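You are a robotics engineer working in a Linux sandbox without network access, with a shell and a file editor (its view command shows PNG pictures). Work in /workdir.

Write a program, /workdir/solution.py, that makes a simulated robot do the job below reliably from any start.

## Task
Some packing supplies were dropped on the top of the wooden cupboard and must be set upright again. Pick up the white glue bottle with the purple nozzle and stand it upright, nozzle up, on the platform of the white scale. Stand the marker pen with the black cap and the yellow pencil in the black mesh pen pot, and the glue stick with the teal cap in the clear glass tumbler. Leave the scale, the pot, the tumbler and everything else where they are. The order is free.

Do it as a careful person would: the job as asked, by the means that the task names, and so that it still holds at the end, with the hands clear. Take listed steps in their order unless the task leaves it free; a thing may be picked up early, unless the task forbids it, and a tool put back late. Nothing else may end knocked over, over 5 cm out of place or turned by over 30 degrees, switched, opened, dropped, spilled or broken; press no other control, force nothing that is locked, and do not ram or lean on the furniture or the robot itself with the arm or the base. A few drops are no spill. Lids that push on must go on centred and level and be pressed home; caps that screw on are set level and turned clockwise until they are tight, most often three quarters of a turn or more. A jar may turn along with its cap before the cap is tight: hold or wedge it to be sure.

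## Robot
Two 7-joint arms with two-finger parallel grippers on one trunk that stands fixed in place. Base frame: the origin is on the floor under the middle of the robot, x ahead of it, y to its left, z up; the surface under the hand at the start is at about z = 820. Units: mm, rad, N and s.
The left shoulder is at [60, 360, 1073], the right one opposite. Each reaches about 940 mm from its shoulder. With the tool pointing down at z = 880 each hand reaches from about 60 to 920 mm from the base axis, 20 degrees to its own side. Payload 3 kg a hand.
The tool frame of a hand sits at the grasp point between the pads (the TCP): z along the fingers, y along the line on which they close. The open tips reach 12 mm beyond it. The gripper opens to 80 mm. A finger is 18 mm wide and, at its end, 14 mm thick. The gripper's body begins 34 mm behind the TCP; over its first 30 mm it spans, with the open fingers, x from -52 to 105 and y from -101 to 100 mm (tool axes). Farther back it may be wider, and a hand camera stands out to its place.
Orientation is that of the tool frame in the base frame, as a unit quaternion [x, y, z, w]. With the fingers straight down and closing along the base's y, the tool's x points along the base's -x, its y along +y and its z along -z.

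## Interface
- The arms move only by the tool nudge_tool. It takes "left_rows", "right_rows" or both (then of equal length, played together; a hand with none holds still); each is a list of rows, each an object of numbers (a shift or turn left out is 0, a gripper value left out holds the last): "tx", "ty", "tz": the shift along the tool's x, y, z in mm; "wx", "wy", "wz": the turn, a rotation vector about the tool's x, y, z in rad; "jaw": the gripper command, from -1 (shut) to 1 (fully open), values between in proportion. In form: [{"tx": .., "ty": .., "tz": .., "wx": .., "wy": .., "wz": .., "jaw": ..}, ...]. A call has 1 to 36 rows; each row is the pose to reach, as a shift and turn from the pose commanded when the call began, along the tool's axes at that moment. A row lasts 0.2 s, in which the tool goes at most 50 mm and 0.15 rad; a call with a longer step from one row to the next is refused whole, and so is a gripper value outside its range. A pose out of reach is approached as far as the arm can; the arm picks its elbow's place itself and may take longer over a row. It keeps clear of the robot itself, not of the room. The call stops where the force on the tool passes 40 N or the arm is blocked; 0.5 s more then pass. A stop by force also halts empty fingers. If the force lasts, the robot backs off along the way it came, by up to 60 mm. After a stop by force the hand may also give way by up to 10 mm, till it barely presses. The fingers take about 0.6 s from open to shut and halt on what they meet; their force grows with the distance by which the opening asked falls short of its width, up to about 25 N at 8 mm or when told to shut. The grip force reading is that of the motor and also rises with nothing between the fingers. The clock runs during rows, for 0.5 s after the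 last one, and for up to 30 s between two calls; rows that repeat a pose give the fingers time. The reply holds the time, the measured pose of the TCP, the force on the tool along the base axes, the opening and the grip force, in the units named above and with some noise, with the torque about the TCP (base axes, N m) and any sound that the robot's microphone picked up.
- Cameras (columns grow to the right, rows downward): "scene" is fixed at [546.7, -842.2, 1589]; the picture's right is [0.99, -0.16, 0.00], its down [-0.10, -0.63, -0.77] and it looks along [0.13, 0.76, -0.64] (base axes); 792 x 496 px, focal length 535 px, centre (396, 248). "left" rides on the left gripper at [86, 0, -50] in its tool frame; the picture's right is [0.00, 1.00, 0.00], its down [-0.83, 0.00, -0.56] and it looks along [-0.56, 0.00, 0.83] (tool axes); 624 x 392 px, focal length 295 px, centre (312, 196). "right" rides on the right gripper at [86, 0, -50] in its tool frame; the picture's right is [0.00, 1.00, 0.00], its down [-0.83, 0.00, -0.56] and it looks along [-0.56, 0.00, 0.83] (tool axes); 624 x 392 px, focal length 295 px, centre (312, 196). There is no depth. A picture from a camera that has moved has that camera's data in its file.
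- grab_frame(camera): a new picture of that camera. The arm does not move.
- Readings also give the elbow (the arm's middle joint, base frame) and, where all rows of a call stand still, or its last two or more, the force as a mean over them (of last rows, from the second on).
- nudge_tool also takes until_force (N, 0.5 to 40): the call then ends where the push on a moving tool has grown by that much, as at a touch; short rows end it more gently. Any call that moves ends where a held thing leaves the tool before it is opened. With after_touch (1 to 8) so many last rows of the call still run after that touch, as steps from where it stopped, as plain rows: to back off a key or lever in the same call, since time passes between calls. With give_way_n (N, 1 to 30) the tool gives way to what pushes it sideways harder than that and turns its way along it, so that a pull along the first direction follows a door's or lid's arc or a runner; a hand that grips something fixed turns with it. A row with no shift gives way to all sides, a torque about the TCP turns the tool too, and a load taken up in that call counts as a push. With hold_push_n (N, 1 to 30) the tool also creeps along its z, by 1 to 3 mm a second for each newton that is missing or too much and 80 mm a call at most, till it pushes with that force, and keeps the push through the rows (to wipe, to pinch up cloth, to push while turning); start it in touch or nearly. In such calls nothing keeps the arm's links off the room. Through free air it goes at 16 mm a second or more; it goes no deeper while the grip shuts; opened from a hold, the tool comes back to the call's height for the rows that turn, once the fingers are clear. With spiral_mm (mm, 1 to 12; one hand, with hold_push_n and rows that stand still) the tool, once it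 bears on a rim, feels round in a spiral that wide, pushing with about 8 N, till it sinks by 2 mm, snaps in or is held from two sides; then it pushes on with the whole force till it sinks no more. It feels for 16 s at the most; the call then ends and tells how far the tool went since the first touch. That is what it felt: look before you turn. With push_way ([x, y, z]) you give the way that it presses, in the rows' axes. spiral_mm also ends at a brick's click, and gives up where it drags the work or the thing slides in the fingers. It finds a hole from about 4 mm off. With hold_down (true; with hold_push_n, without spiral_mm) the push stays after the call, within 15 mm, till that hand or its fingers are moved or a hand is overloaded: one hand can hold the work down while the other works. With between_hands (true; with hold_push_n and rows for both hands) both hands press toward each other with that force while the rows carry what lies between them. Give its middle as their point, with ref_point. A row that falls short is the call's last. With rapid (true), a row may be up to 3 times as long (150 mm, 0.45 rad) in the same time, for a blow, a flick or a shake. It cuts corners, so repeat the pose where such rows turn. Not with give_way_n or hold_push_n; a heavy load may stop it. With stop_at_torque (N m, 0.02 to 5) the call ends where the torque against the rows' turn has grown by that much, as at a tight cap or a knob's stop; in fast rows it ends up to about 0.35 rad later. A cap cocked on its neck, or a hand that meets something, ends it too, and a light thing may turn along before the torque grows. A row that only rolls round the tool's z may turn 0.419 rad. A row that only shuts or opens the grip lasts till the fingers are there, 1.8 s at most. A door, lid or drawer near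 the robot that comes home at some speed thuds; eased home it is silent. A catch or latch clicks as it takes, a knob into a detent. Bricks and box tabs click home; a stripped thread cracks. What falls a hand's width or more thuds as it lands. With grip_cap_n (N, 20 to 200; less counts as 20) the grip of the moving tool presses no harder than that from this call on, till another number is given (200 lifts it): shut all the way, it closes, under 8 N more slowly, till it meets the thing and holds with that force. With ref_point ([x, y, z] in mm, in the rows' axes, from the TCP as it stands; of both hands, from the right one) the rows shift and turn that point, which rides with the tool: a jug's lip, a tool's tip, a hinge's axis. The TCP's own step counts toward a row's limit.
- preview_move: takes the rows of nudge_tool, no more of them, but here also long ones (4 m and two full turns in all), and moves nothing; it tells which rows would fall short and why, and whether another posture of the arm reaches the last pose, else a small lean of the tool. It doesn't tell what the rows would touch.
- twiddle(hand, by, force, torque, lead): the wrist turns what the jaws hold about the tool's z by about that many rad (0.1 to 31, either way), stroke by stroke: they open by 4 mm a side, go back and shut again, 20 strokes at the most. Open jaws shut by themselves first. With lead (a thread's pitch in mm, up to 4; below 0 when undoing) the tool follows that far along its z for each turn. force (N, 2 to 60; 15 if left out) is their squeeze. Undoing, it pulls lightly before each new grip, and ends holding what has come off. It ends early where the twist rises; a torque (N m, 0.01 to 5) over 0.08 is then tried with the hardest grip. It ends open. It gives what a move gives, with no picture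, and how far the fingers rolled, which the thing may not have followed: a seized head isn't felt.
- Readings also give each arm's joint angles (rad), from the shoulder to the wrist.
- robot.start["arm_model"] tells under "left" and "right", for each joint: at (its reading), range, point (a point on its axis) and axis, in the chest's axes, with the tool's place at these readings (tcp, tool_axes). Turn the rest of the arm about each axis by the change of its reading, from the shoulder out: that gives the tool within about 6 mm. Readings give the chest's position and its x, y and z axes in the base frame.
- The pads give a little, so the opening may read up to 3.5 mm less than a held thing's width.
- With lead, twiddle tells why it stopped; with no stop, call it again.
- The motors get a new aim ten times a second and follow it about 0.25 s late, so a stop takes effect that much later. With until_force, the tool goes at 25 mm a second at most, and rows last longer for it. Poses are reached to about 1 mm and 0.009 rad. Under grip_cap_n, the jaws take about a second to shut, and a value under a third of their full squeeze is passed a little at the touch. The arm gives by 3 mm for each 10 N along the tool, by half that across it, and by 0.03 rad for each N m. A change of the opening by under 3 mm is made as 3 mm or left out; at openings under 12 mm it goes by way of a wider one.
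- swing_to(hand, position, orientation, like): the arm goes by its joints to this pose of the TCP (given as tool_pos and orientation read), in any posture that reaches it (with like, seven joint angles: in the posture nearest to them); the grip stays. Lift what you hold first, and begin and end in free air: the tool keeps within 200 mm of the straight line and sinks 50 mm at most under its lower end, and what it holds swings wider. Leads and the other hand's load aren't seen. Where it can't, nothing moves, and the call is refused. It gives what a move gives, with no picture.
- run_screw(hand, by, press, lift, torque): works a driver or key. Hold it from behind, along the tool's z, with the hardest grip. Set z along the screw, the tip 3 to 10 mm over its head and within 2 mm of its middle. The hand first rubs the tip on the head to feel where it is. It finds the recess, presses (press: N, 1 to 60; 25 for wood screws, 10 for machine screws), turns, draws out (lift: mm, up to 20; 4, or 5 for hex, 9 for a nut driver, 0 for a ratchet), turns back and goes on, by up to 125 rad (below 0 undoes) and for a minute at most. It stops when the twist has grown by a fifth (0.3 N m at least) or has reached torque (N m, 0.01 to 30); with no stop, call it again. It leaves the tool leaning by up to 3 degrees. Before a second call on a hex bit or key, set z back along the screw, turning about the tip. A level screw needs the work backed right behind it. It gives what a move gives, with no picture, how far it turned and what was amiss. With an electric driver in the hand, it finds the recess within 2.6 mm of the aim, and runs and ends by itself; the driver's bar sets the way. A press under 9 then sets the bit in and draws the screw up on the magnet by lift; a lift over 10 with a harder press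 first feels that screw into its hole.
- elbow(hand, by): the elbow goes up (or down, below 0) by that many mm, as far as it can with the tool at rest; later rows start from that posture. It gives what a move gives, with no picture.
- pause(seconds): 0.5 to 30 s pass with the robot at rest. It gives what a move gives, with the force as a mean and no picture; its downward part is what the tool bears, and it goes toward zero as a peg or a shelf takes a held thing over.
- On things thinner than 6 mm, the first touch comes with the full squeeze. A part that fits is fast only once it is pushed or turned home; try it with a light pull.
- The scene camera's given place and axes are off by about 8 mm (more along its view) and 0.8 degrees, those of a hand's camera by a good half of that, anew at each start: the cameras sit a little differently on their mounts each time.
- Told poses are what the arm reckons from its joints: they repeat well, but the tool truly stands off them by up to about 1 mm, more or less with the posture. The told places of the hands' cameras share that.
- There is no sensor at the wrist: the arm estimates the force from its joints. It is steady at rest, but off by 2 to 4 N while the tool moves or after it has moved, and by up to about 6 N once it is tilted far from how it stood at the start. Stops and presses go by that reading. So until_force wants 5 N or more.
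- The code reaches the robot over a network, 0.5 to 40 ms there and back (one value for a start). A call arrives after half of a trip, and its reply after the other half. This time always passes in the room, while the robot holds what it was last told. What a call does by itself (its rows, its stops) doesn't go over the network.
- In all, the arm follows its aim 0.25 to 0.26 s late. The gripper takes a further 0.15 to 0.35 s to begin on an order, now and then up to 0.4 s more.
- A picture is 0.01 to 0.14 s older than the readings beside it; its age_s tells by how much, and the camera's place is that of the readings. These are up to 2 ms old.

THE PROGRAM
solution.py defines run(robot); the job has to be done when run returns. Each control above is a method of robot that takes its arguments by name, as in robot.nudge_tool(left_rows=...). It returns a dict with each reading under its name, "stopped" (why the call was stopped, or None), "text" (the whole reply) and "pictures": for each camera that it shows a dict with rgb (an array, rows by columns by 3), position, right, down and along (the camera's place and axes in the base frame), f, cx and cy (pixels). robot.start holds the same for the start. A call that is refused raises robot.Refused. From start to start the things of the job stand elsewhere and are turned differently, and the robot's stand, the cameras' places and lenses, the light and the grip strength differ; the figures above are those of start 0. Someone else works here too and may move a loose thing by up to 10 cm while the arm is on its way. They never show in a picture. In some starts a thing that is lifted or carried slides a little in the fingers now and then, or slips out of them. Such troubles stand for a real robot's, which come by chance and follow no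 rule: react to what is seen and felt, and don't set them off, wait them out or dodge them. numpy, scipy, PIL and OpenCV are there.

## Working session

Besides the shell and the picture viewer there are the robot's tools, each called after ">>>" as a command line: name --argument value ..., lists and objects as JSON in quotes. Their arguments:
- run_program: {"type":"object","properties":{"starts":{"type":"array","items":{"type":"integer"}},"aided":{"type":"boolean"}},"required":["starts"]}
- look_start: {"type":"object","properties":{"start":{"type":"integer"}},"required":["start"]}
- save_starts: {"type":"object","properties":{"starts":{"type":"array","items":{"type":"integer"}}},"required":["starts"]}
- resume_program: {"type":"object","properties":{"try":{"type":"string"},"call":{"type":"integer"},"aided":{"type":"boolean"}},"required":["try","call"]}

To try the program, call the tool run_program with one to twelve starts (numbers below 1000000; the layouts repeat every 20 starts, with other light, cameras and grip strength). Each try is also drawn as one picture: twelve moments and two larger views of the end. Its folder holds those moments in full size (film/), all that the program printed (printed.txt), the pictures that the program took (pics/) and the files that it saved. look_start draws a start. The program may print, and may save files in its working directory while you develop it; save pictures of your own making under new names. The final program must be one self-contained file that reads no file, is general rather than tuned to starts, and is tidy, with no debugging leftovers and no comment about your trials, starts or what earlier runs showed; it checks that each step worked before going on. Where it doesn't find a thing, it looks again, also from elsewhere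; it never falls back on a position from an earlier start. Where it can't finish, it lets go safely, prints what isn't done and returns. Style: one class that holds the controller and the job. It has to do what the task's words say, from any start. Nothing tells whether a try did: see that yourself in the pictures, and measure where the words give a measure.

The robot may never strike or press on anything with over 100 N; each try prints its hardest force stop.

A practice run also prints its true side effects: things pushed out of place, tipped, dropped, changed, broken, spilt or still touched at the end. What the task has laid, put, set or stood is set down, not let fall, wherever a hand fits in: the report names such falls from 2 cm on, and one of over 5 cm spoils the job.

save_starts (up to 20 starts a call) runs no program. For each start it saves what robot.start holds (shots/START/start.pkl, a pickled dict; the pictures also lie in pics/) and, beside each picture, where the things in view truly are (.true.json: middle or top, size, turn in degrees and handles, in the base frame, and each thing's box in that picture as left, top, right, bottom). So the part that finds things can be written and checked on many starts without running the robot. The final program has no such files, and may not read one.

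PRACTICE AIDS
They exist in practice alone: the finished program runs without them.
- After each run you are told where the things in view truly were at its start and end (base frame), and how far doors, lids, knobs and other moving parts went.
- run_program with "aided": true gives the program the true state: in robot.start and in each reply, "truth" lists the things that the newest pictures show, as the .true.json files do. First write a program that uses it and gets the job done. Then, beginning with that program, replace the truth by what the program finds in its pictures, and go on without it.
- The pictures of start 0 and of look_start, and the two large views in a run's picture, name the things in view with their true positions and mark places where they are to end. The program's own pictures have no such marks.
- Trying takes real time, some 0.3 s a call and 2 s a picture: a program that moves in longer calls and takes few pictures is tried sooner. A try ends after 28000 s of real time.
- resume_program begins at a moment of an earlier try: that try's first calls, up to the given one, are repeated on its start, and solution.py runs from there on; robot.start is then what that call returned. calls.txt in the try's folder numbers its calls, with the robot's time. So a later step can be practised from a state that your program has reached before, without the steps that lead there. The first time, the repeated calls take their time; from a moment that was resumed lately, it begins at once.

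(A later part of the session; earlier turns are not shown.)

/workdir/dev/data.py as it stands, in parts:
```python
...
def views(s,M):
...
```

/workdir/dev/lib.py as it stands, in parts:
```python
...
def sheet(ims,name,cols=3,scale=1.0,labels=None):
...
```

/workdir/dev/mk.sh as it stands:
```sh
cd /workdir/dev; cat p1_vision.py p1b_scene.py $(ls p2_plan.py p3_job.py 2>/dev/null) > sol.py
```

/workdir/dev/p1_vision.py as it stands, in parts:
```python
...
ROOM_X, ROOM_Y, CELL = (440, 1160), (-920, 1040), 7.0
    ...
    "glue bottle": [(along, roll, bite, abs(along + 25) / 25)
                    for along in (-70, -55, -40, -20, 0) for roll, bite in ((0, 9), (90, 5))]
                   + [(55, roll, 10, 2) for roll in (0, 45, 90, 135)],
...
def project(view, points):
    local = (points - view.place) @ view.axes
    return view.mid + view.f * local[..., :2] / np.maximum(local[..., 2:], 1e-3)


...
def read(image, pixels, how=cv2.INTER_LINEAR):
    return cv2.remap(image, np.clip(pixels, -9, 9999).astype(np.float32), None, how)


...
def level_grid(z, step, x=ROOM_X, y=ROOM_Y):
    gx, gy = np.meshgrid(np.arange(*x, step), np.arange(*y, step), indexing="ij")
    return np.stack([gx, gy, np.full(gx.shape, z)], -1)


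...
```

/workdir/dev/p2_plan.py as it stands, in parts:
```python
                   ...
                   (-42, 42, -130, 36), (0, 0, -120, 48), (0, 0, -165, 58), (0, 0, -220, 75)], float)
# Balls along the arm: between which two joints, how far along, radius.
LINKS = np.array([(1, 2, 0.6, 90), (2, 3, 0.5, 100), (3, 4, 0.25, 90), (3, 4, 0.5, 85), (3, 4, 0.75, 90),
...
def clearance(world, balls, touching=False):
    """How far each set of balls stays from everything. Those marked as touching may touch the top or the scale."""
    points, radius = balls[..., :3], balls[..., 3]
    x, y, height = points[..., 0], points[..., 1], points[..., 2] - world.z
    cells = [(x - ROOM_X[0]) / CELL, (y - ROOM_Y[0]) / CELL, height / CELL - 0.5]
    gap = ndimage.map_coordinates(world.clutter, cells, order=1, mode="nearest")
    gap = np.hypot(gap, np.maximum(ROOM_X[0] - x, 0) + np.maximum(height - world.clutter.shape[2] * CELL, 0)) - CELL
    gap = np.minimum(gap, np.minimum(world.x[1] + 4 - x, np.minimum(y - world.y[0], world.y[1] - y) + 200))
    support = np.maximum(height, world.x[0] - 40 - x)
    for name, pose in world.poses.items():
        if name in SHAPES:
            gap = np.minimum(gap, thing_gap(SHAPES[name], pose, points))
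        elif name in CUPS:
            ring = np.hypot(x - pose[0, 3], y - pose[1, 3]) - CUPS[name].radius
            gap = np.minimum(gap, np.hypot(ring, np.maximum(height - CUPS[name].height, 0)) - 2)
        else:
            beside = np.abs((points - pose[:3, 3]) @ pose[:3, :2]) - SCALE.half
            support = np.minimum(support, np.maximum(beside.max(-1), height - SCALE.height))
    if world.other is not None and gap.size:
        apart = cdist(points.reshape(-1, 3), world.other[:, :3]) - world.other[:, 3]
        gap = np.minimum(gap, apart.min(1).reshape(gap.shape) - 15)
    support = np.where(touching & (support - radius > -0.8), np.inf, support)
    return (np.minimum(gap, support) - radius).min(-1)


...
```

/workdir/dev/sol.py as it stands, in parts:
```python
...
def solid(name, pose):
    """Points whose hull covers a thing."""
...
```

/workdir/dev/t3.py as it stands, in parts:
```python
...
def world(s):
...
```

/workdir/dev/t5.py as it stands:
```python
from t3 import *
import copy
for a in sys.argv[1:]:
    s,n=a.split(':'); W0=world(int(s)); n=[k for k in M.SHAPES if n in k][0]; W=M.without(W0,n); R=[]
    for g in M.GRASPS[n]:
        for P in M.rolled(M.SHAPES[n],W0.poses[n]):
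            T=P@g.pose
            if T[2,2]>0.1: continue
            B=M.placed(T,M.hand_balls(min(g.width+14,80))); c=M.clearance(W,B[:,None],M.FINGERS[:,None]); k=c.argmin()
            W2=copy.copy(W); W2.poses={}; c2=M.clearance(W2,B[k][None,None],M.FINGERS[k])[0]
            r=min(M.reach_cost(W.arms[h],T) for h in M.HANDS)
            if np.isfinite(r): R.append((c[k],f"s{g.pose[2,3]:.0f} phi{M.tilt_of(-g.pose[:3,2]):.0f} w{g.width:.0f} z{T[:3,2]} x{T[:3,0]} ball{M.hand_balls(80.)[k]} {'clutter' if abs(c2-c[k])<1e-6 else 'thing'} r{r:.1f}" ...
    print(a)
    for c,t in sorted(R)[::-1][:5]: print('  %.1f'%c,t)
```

View /workdir/view/a.png

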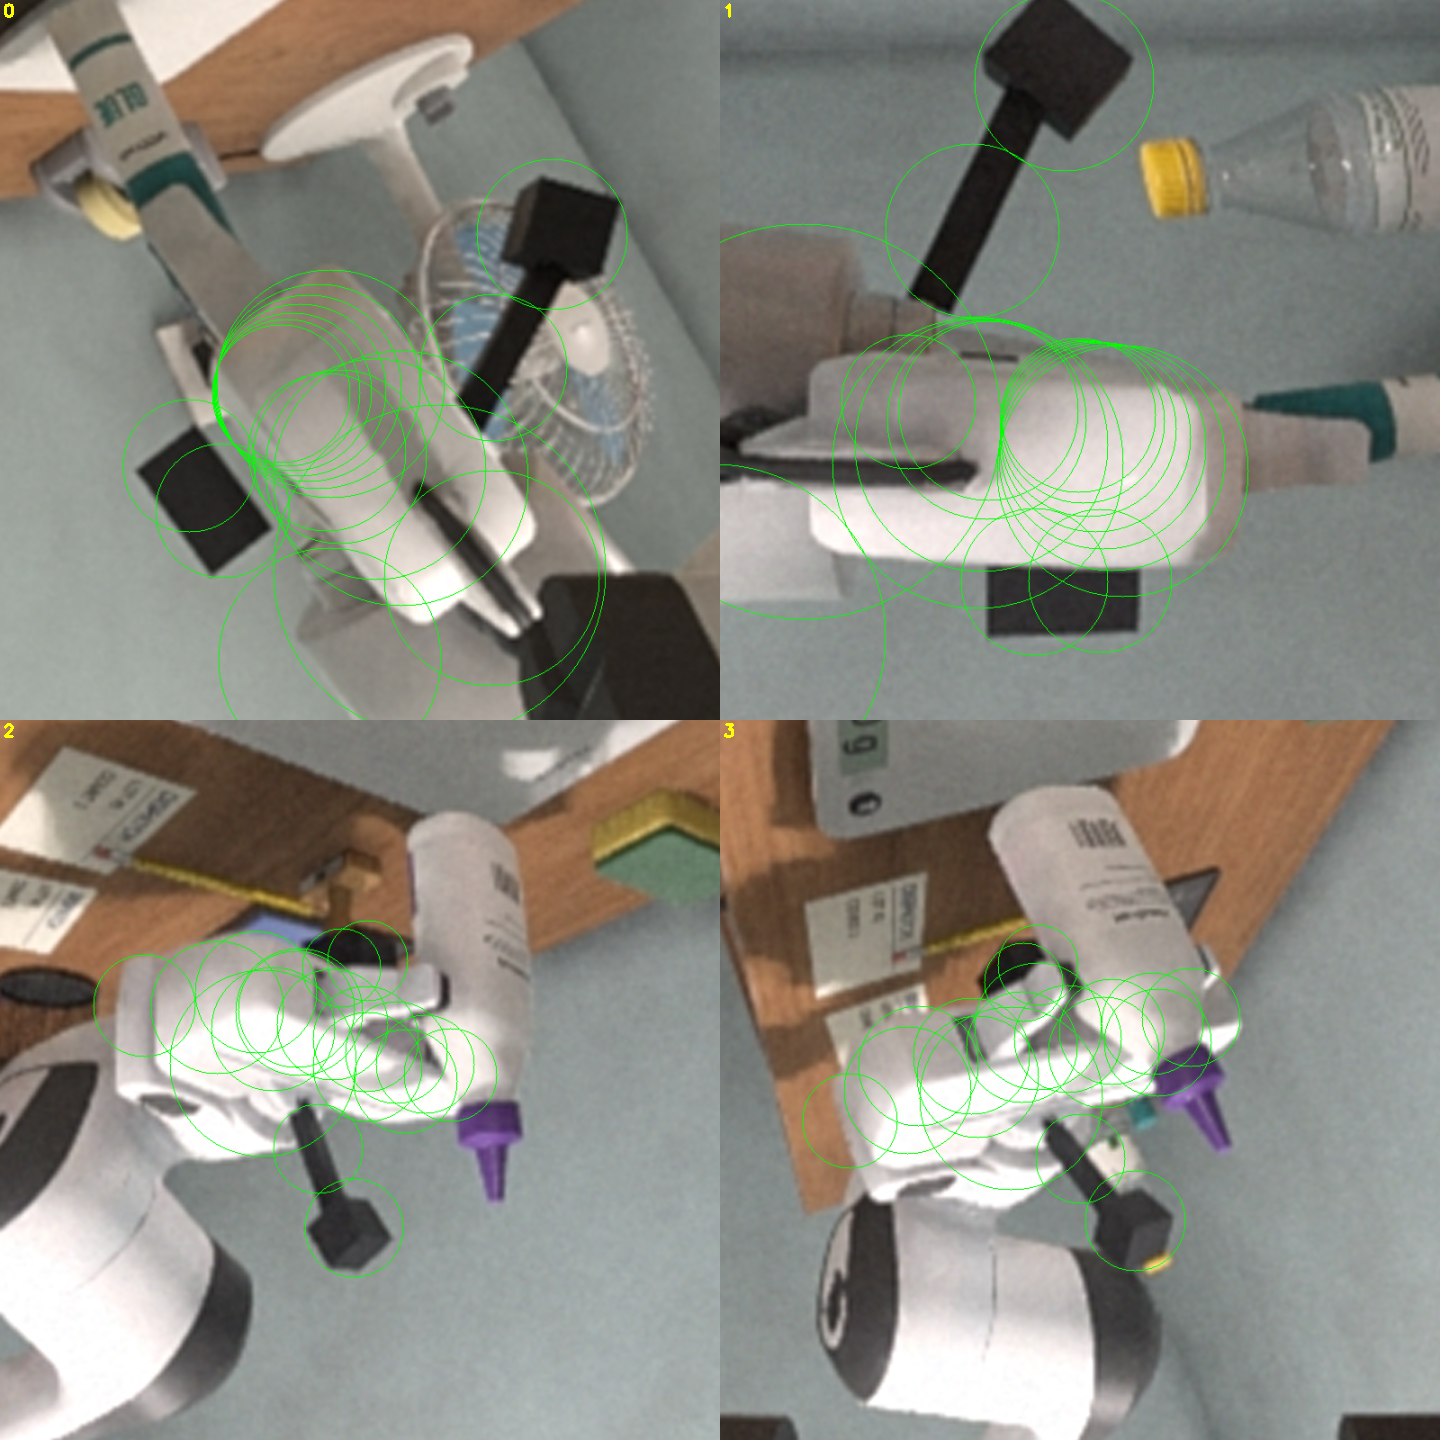

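```bash
cd /workdir/dev; python - <<'EOF'
s=open('p2_plan.py').read()
a=s.index('PALM = '); b=s.index('# Balls along the arm')
s=s[:a]+'''PALM = np.array([(0, y, -56, 25) for y in np.linspace(-78, 78, 7)] + [(0, y, -82, 29) for y in (-75, -38, 38, 75)]
                + [(x, y, -47, 14) for x in (-7, 7) for y in (-88, 88)]
                + [(-40, y, z, 17) for y in (-6, 6) for z in (-52, -70)]
                + [(91, 0, -65, 24), (62, 0, -78, 13), (40, 0, -86, 13), (0, -95, -105, 22),
                   (-42, 42, -130, 36), (0, 0, -120, 48), (0, 0, -165, 58), (0, 0, -220, 75)], float)
'''+s[b:]
s=s.replace("world.clutter.shape[2] * CELL, 0)) - CELL","world.clutter.shape[2] * CELL, 0)) - 4")
open('p2_plan.py','w').write(s)
s=open('p1_vision.py').read()
s=s.replace('''for along in (-70, -55, -40, -20, 0) for roll, bite in ((0, 9), (90, 5))]''','''for along in range(-70, 1, 10) for roll, bite in ((0, 9), (90, 5))]''')
open('p1_vision.py','w').write(s)
EOF
sh mk.sh; python t3.py 5 8 13 15 16 14 7; python t5.py 5:bottle 8:bottle 13:bottle 15:bottle 16:bottle 16:stick
```

```text
 5  stick | l s40 phi30 w24/50 [t30 camv c3.0]->[t30 camv c19.7] @[698  40] z1 | r s40 phi45 w24/50 [t45 camv c2.6]->[t45 camv c12.1] 2s
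 5 bottle | r s-50 phi105 w66/80 [t15 cam^ c6.3]->[t15 cam^ c16.5] @[ 698 -160] z0 | r s55 phi57 w28/54 [t33 cam^ c4.1]->[t57 camv c3.7] 5s
 5 marker | l s56 phi90 w18/44 [t0 cam^ c2.0]->[t0 cam^ c14.2] @[ 698 -160] z0 | r s56 phi65 w18/44 [t25 cam^ c2.9]->[t57 camv c6.6] 4s
 5 pencil | r s38 phi65 w8/34 [t25 cam^ c3.1]->[t57 camv c14.2] 1s
 8  stick | l s40 phi45 w24/50 [t45 cam^ c2.1]->[t45 cam^ c11.1] 1s
 8 bottle NONE 2s
 8 marker | l s10 phi90 w18/44 [t0 cam^ c2.2]->[t0 cam^ c14.6] @[646 -60] z0 | r s56 phi65 w18/44 [t25 cam^ c2.9]->[t57 camv c6.9] 6s
 8 pencil | r s38 phi57 w8/34 [t33 cam^ c3.7]->[t49 camv c13.2] 1s
13  stick | l s40 phi0 w24/50 [t0 cam^ c1.2]->[t0 cam^ c13.5] @[646  40] z1 | r s40 phi0 w24/50 [t0 cam^ c1.4]->[t0 cam^ c9.7] 5s
13 bottle | r s-20 phi105 w66/80 [t15 cam^ c11.3]->[t15 cam^ c21.1] @[ 646 -220] z0 | r s-10 phi65 w66/80 [t25 camv c3.3]->[t65 cam^ c4.1] 5s
13 marker | r s56 phi45 w18/44 [t45 cam^ c11.6]->[t37 camv c6.5] 2s
13 pencil | r s38 phi57 w8/34 [t33 cam^ c4.5]->[t49 camv c13.8] 1s
15  stick | l s40 phi15 w24/50 [t15 camv c2.0]->[t15 camv c14.4] @[646   0] z1 | r s40 phi0 w24/50 [t0 cam^ c1.3]->[t0 cam^ c9.7] 6s
15 bottle | r s-20 phi105 w66/80 [t15 cam^ c9.7]->[t15 cam^ c19.5] @[ 646 -220] z0 | r s-10 phi65 w66/80 [t25 camv c3.3]->[t65 cam^ c4.1] 6s
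15 marker | l s56 phi90 w18/44 [t0 cam^ c2.0]->[t0 cam^ c15.5] @[ 646 -220] z0 | r s56 phi65 w18/44 [t25 cam^ c2.9]->[t57 camv c7.8] 3s
15 pencil | r s55 phi77 w8/34 [t13 camv c2.8]->[t69 cam^ c16.3] 1s
16  stick NONE 2s
16 bottle NONE 3s
16 marker | l s-30 phi90 w18/44 [t0 cam^ c2.1]->[t0 cam^ c14.6] @[ 648 -120] z0 | r s56 phi57 w18/44 [t33 cam^ c3.3]->[t49 camv c6.2] 5s
16 pencil | r s55 phi77 w8/34 [t13 camv c2.7]->[t69 cam^ c14.4] 1s
14  stick | l s40 phi45 w24/50 [t45 camv c6.4]->[t45 camv c19.9] @[ 648 -220] z1 | r s40 phi0 w24/50 [t0 cam^ c1.1]->[t0 cam^ c9.6] 4s
14 bottle | r s-30 phi105 w66/80 [t15 cam^ c4.8]->[t15 cam^ c15.1] @[ 648 -260] z0 | r s-10 phi65 w66/80 [t25 camv c3.4]->[t65 cam^ c4.9] 6s
14 marker | l s56 phi65 w18/44 [t25 cam^ c3.0]->[t57 camv c15.4] 3s
14 pencil | r s55 phi77 w8/34 [t13 camv c2.8]->[t69 cam^ c21.4] 1s
 7  stick | l s33 phi30 w24/50 [t30 camv c8.9]->[t30 camv c24.2] @[696 -60] z1 | r s40 phi45 w24/50 [t45 cam^ c2.0]->[t45 cam^ c11.7] 2s
 7 bottle | r s-40 phi77 w66/80 [t13 cam^ c5.5]->[t13 cam^ c15.2] @[696 -20] z0 | l s-20 phi77 w66/80 [t13 camv c2.3]->[t77 cam^ c4.8] 2s
 7 marker | l s56 phi65 w18/44 [t25 cam^ c3.0]->[t57 camv c6.6] 2s
 7 pencil | r s38 phi77 w8/34 [t13 camv c2.6]->[t69 cam^ c14.3] 1s
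5:bottle
  10.6 s-50 phi105 w66 z[ 0.   0.3 -1. ] x[0.1 1.  0.3] ball[-40.   6. -70.  17.] clutter r0.3
  8.4 s-40 phi77 w66 z[-0.  -0.2 -1. ] x[-0.1 -1.   0.2] ball[ 91.   0. -65.  24.] clutter r0.2
  8.0 s-40 phi105 w66 z[ 0.   0.3 -1. ] x[0.1 1.  0.3] ball[ 91.   0. -65.  24.] thing r0.3
  6.1 s-70 phi90 w66 z[ 0. -0. -1.] x[0.1 1.  0. ] ball[-40.   6. -52.  17.] clutter r0.2
  5.5 s-30 phi105 w66 z[ 0.   0.3 -1. ] x[0.1 1.  0.3] ball[ 91.   0. -65.  24.] thing r0.2
8:bottle
  0.9 s-70 phi90 w66 z[ 0. -0. -1.] x[0.4 0.9 0. ] ball[-40.   6. -52.  17.] clutter r0.0
  -0.9 s-50 phi105 w66 z[ 0.1  0.2 -1. ] x[0.4 0.9 0.3] ball[  0. -78. -56.  25.] thing r0.0
  -3.1 s-60 phi105 w66 z[ 0.1  0.2 -1. ] x[0.4 0.9 0.3] ball[-40.   6. -52.  17.] clutter r0.0
  -5.6 s-60 phi90 w66 z[ 0. -0. -1.] x[0.4 0.9 0. ] ball[  0. -75. -82.  29.] thing r0.0
  -10.9 s-40 phi105 w66 z[ 0.1  0.2 -1. ] x[0.4 0.9 0.3] ball[  0. -78. -56.  25.] thing r0.0
13:bottle
  3.8 s-40 phi105 w66 z[-0.   0.3 -1. ] x[-0.2  1.   0.3] ball[ 91.   0. -65.  24.] thing r0.0
  3.0 s-20 phi105 w66 z[-0.   0.3 -1. ] x[-0.2  1.   0.3] ball[ 91.   0. -65.  24.] thing r0.0
  2.8 s-30 phi105 w66 z[-0.   0.3 -1. ] x[-0.2  1.   0.3] ball[ 91.   0. -65.  24.] thing r0.0
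  2.7 s-10 phi105 w66 z[-0.   0.3 -1. ] x[-0.2  1.   0.3] ball[ 8.  53.  10.5  1. ] thing r0.0
  1.0 s-50 phi105 w66 z[-0.   0.3 -1. ] x[-0.2  1.   0.3] ball[-40.  -6. -52.  17.] clutter r0.1
15:bottle
  4.1 s-20 phi105 w66 z[-0.   0.3 -1. ] x[-0.   1.   0.3] ball[ 91.   0. -65.  24.] thing r0.0
  3.9 s-40 phi105 w66 z[-0.   0.3 -1. ] x[-0.   1.   0.3] ball[ 91.   0. -65.  24.] thing r0.0
  3.4 s-30 phi105 w66 z[-0.   0.3 -1. ] x[-0.   1.   0.3] ball[ 91.   0. -65.  24.] thing r0.0
  -0.7 s-30 phi90 w66 z[-0. -0. -1.] x[-0.  1. -0.] ball[ 91.   0. -65.  24.] thing r0.0
  -1.5 s-10 phi105 w66 z[-0.   0.3 -1. ] x[-0.   1.   0.3] ball[ 8.  53.  10.5  1. ] thing r0.0
16:bottle
  5.1 s-40 phi105 w66 z[-0.   0.3 -1. ] x[-0.   1.   0.3] ball[-40.  -6. -70.  17.] clutter r0.5
  4.8 s-50 phi90 w66 z[-0. -0. -1.] x[-0.  1. -0.] ball[  0. -75. -82.  29.] thing r0.1
  4.6 s-70 phi77 w66 z[ 0.  -0.2 -1. ] x[-0.   1.  -0.2] ball[-40.  -6. -52.  17.] clutter r0.0
  1.9 s-60 phi90 w66 z[-0. -0. -1.] x[-0.  1. -0.] ball[-40.  -6. -52.  17.] clutter r0.2
  0.1 s-30 phi105 w66 z[-0.   0.3 -1. ] x[-0.   1.   0.3] ball[  0. -78. -56.  25.] thing r0.3
16:stick
  2.0 s40 phi65 w24 z[ 0.9 -0.  -0.4] x[ 0.4 -0.   0.9] ball[ 91.   0. -65.  24.] clutter r0.4
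  -2.6 s40 phi57 w24 z[ 0.8  0.2 -0.5] x[0.5 0.1 0.8] ball[ 91.   0. -65.  24.] clutter r1.2
  -3.1 s33 phi57 w24 z[ 0.8  0.2 -0.5] x[0.5 0.1 0.8] ball[-40.   6. -52.  17.] clutter r1.2
  -4.1 s40 phi65 w24 z[ 0.9  0.2 -0.4] x[0.4 0.1 0.9] ball[-40.   6. -52.  17.] clutter r0.8
  -4.3 s33 phi65 w24 z[ 0.9 -0.  -0.4] x[ 0.4 -0.   0.9] ball[  0.  78. -56.  25.] clutter r0.4
```

```bash
cd /workdir/dev; cat > t7.py <<'EOF'
from t3 import *
ims=[]
for a in sys.argv[1:]:
    s,n=a.split(':'); s=int(s); W=world(s); n=[k for k in M.SHAPES if n in k][0]; c=W.poses[n][:3,3]
    V,T,z,m=views(s,M)
    v=min([v for v in V if v.clear[tuple(np.clip(M.project(v,c)[::-1],0,[391,623]).astype(int))] and np.all(np.abs(M.project(v,c)-v.mid)<[230,140])],key=lambda v:np.linalg.norm(v.place-c))
    ims.append(v.rgb.copy())
    g=M.level_grid(z,1.0,(c[0]-196,c[0]+196),(c[1]-250,c[1]+250)); H=W.clutter==0; h=(H*(np.arange(H.shape[2])+1)).max(2)*M.CELL
    hh=ndimage.map_coordinates(h,[(g[...,0]-M.ROOM_X[0])/M.CELL,(g[...,1]-M.ROOM_Y[0])/M.CELL],order=0)
    im=cv2.applyColorMap(np.uint8(np.sqrt(hh/440)*255),cv2.COLORMAP_TURBO)[...,::-1].copy(); im[hh==0]=0; im[g[...,0]>W.x[1]+4]=90
    for k,P in W.poses.items(): cv2.polylines(im,[cv2.convexHull(np.int32(M.solid(k,P)[:,1::-1]-g[0,0,1::-1]))],True,(255,255,255))
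    for k,t in T.items():
        p=(np.array(t['centre'])[1::-1]-g[0,0,1::-1]).astype(int)
        if (p>0).all() and (p<[500,392]).all(): cv2.circle(im,tuple(p),2,(255,0,0),-1); cv2.putText(im,k[:10],tuple(p),0,.4,(255,255,255))
    ims.append(im[::-1,::-1] if 0 else im)
lib.sheet(ims,'a',2,1.0)
EOF
python t7.py 8:bottle 16:bottle 16:stick 13:bottle
```

```text
Traceback (most recent call last):
  File "/workdir/dev/t7.py", line 13, in <module>
    p=(np.array(t['centre'])[1::-1]-g[0,0,1::-1]).astype(int)
                ~^^^^^^^^^^
KeyError: 'centre'
```

View /workdir/view/a.png

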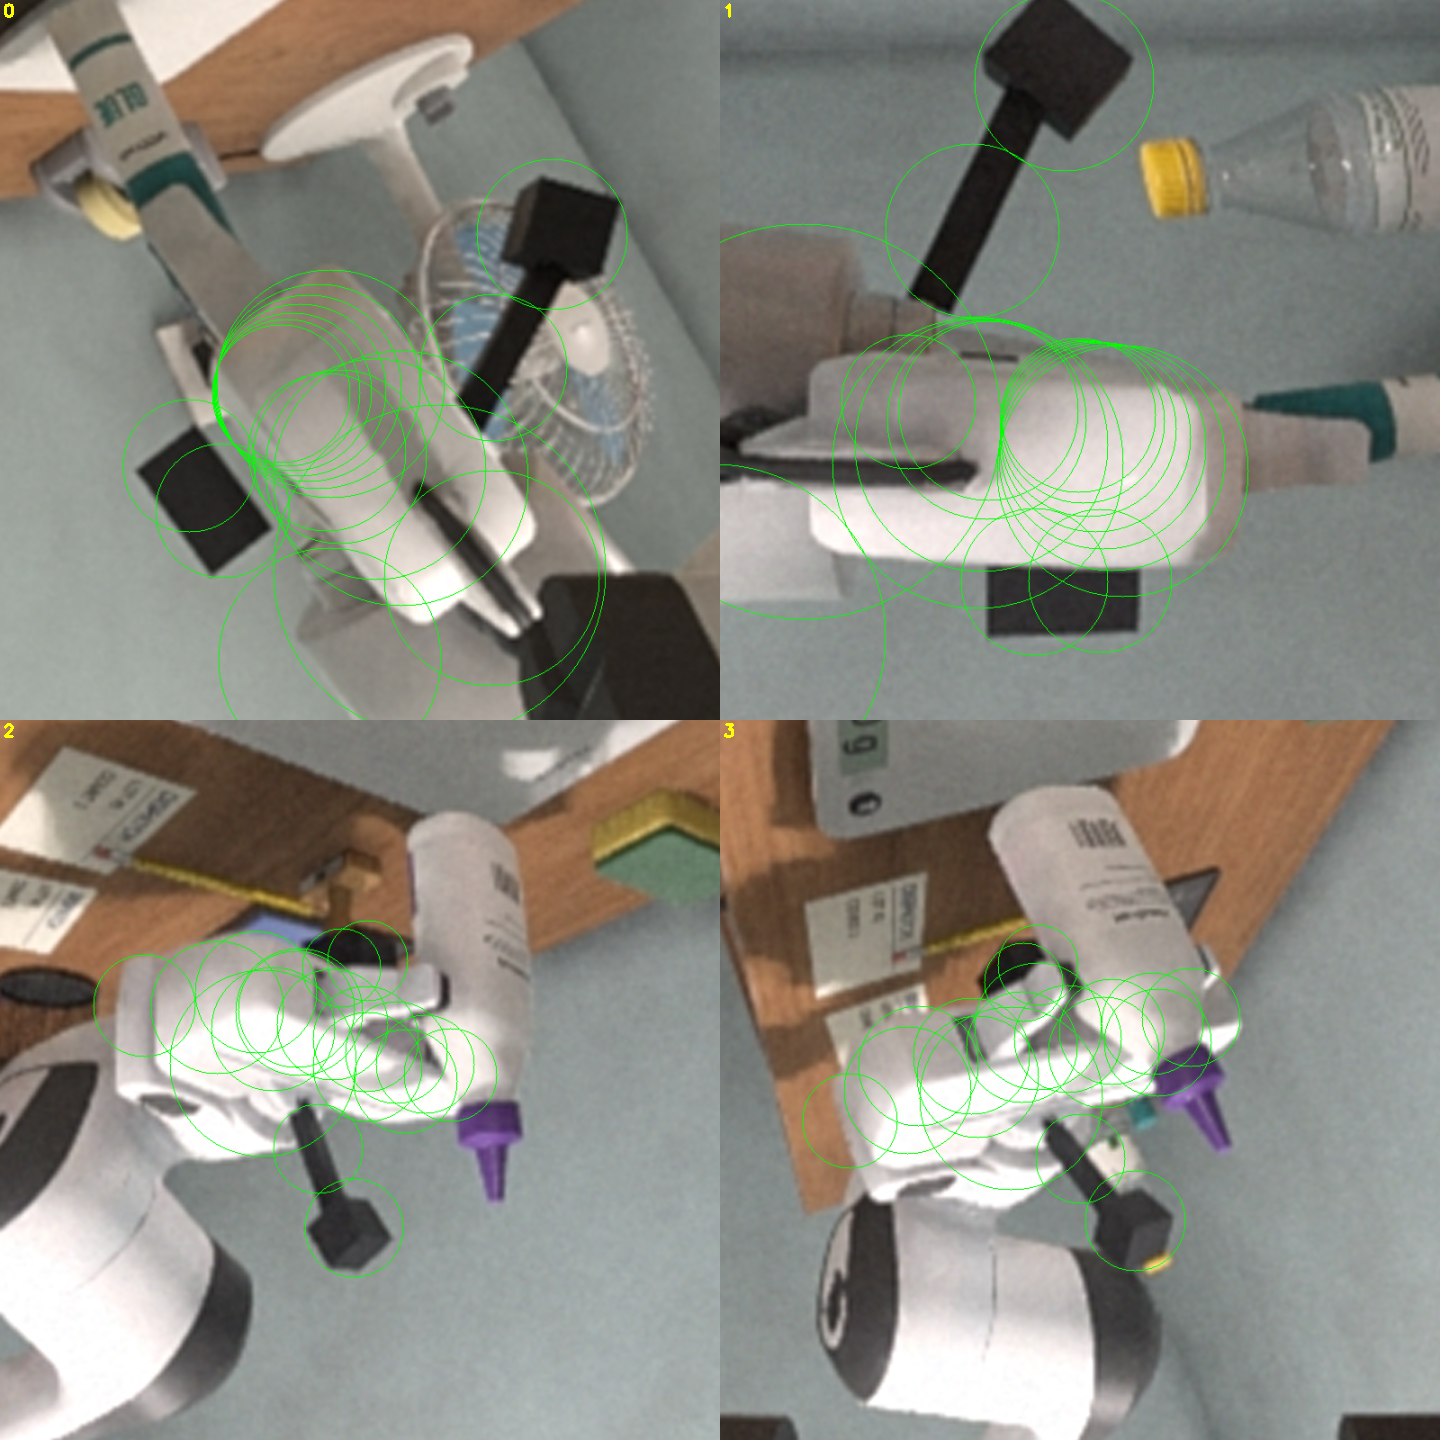

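```bash
cd /workdir/dev; sed -i "s/    for k,t in T.items():/    for k,t in [(k,t) for k,t in T.items() if 'centre' in t]:/" t7.py; python t7.py 8:bottle 16:bottle 16:stick 13:bottle && echo ok
```

```text
ok
```

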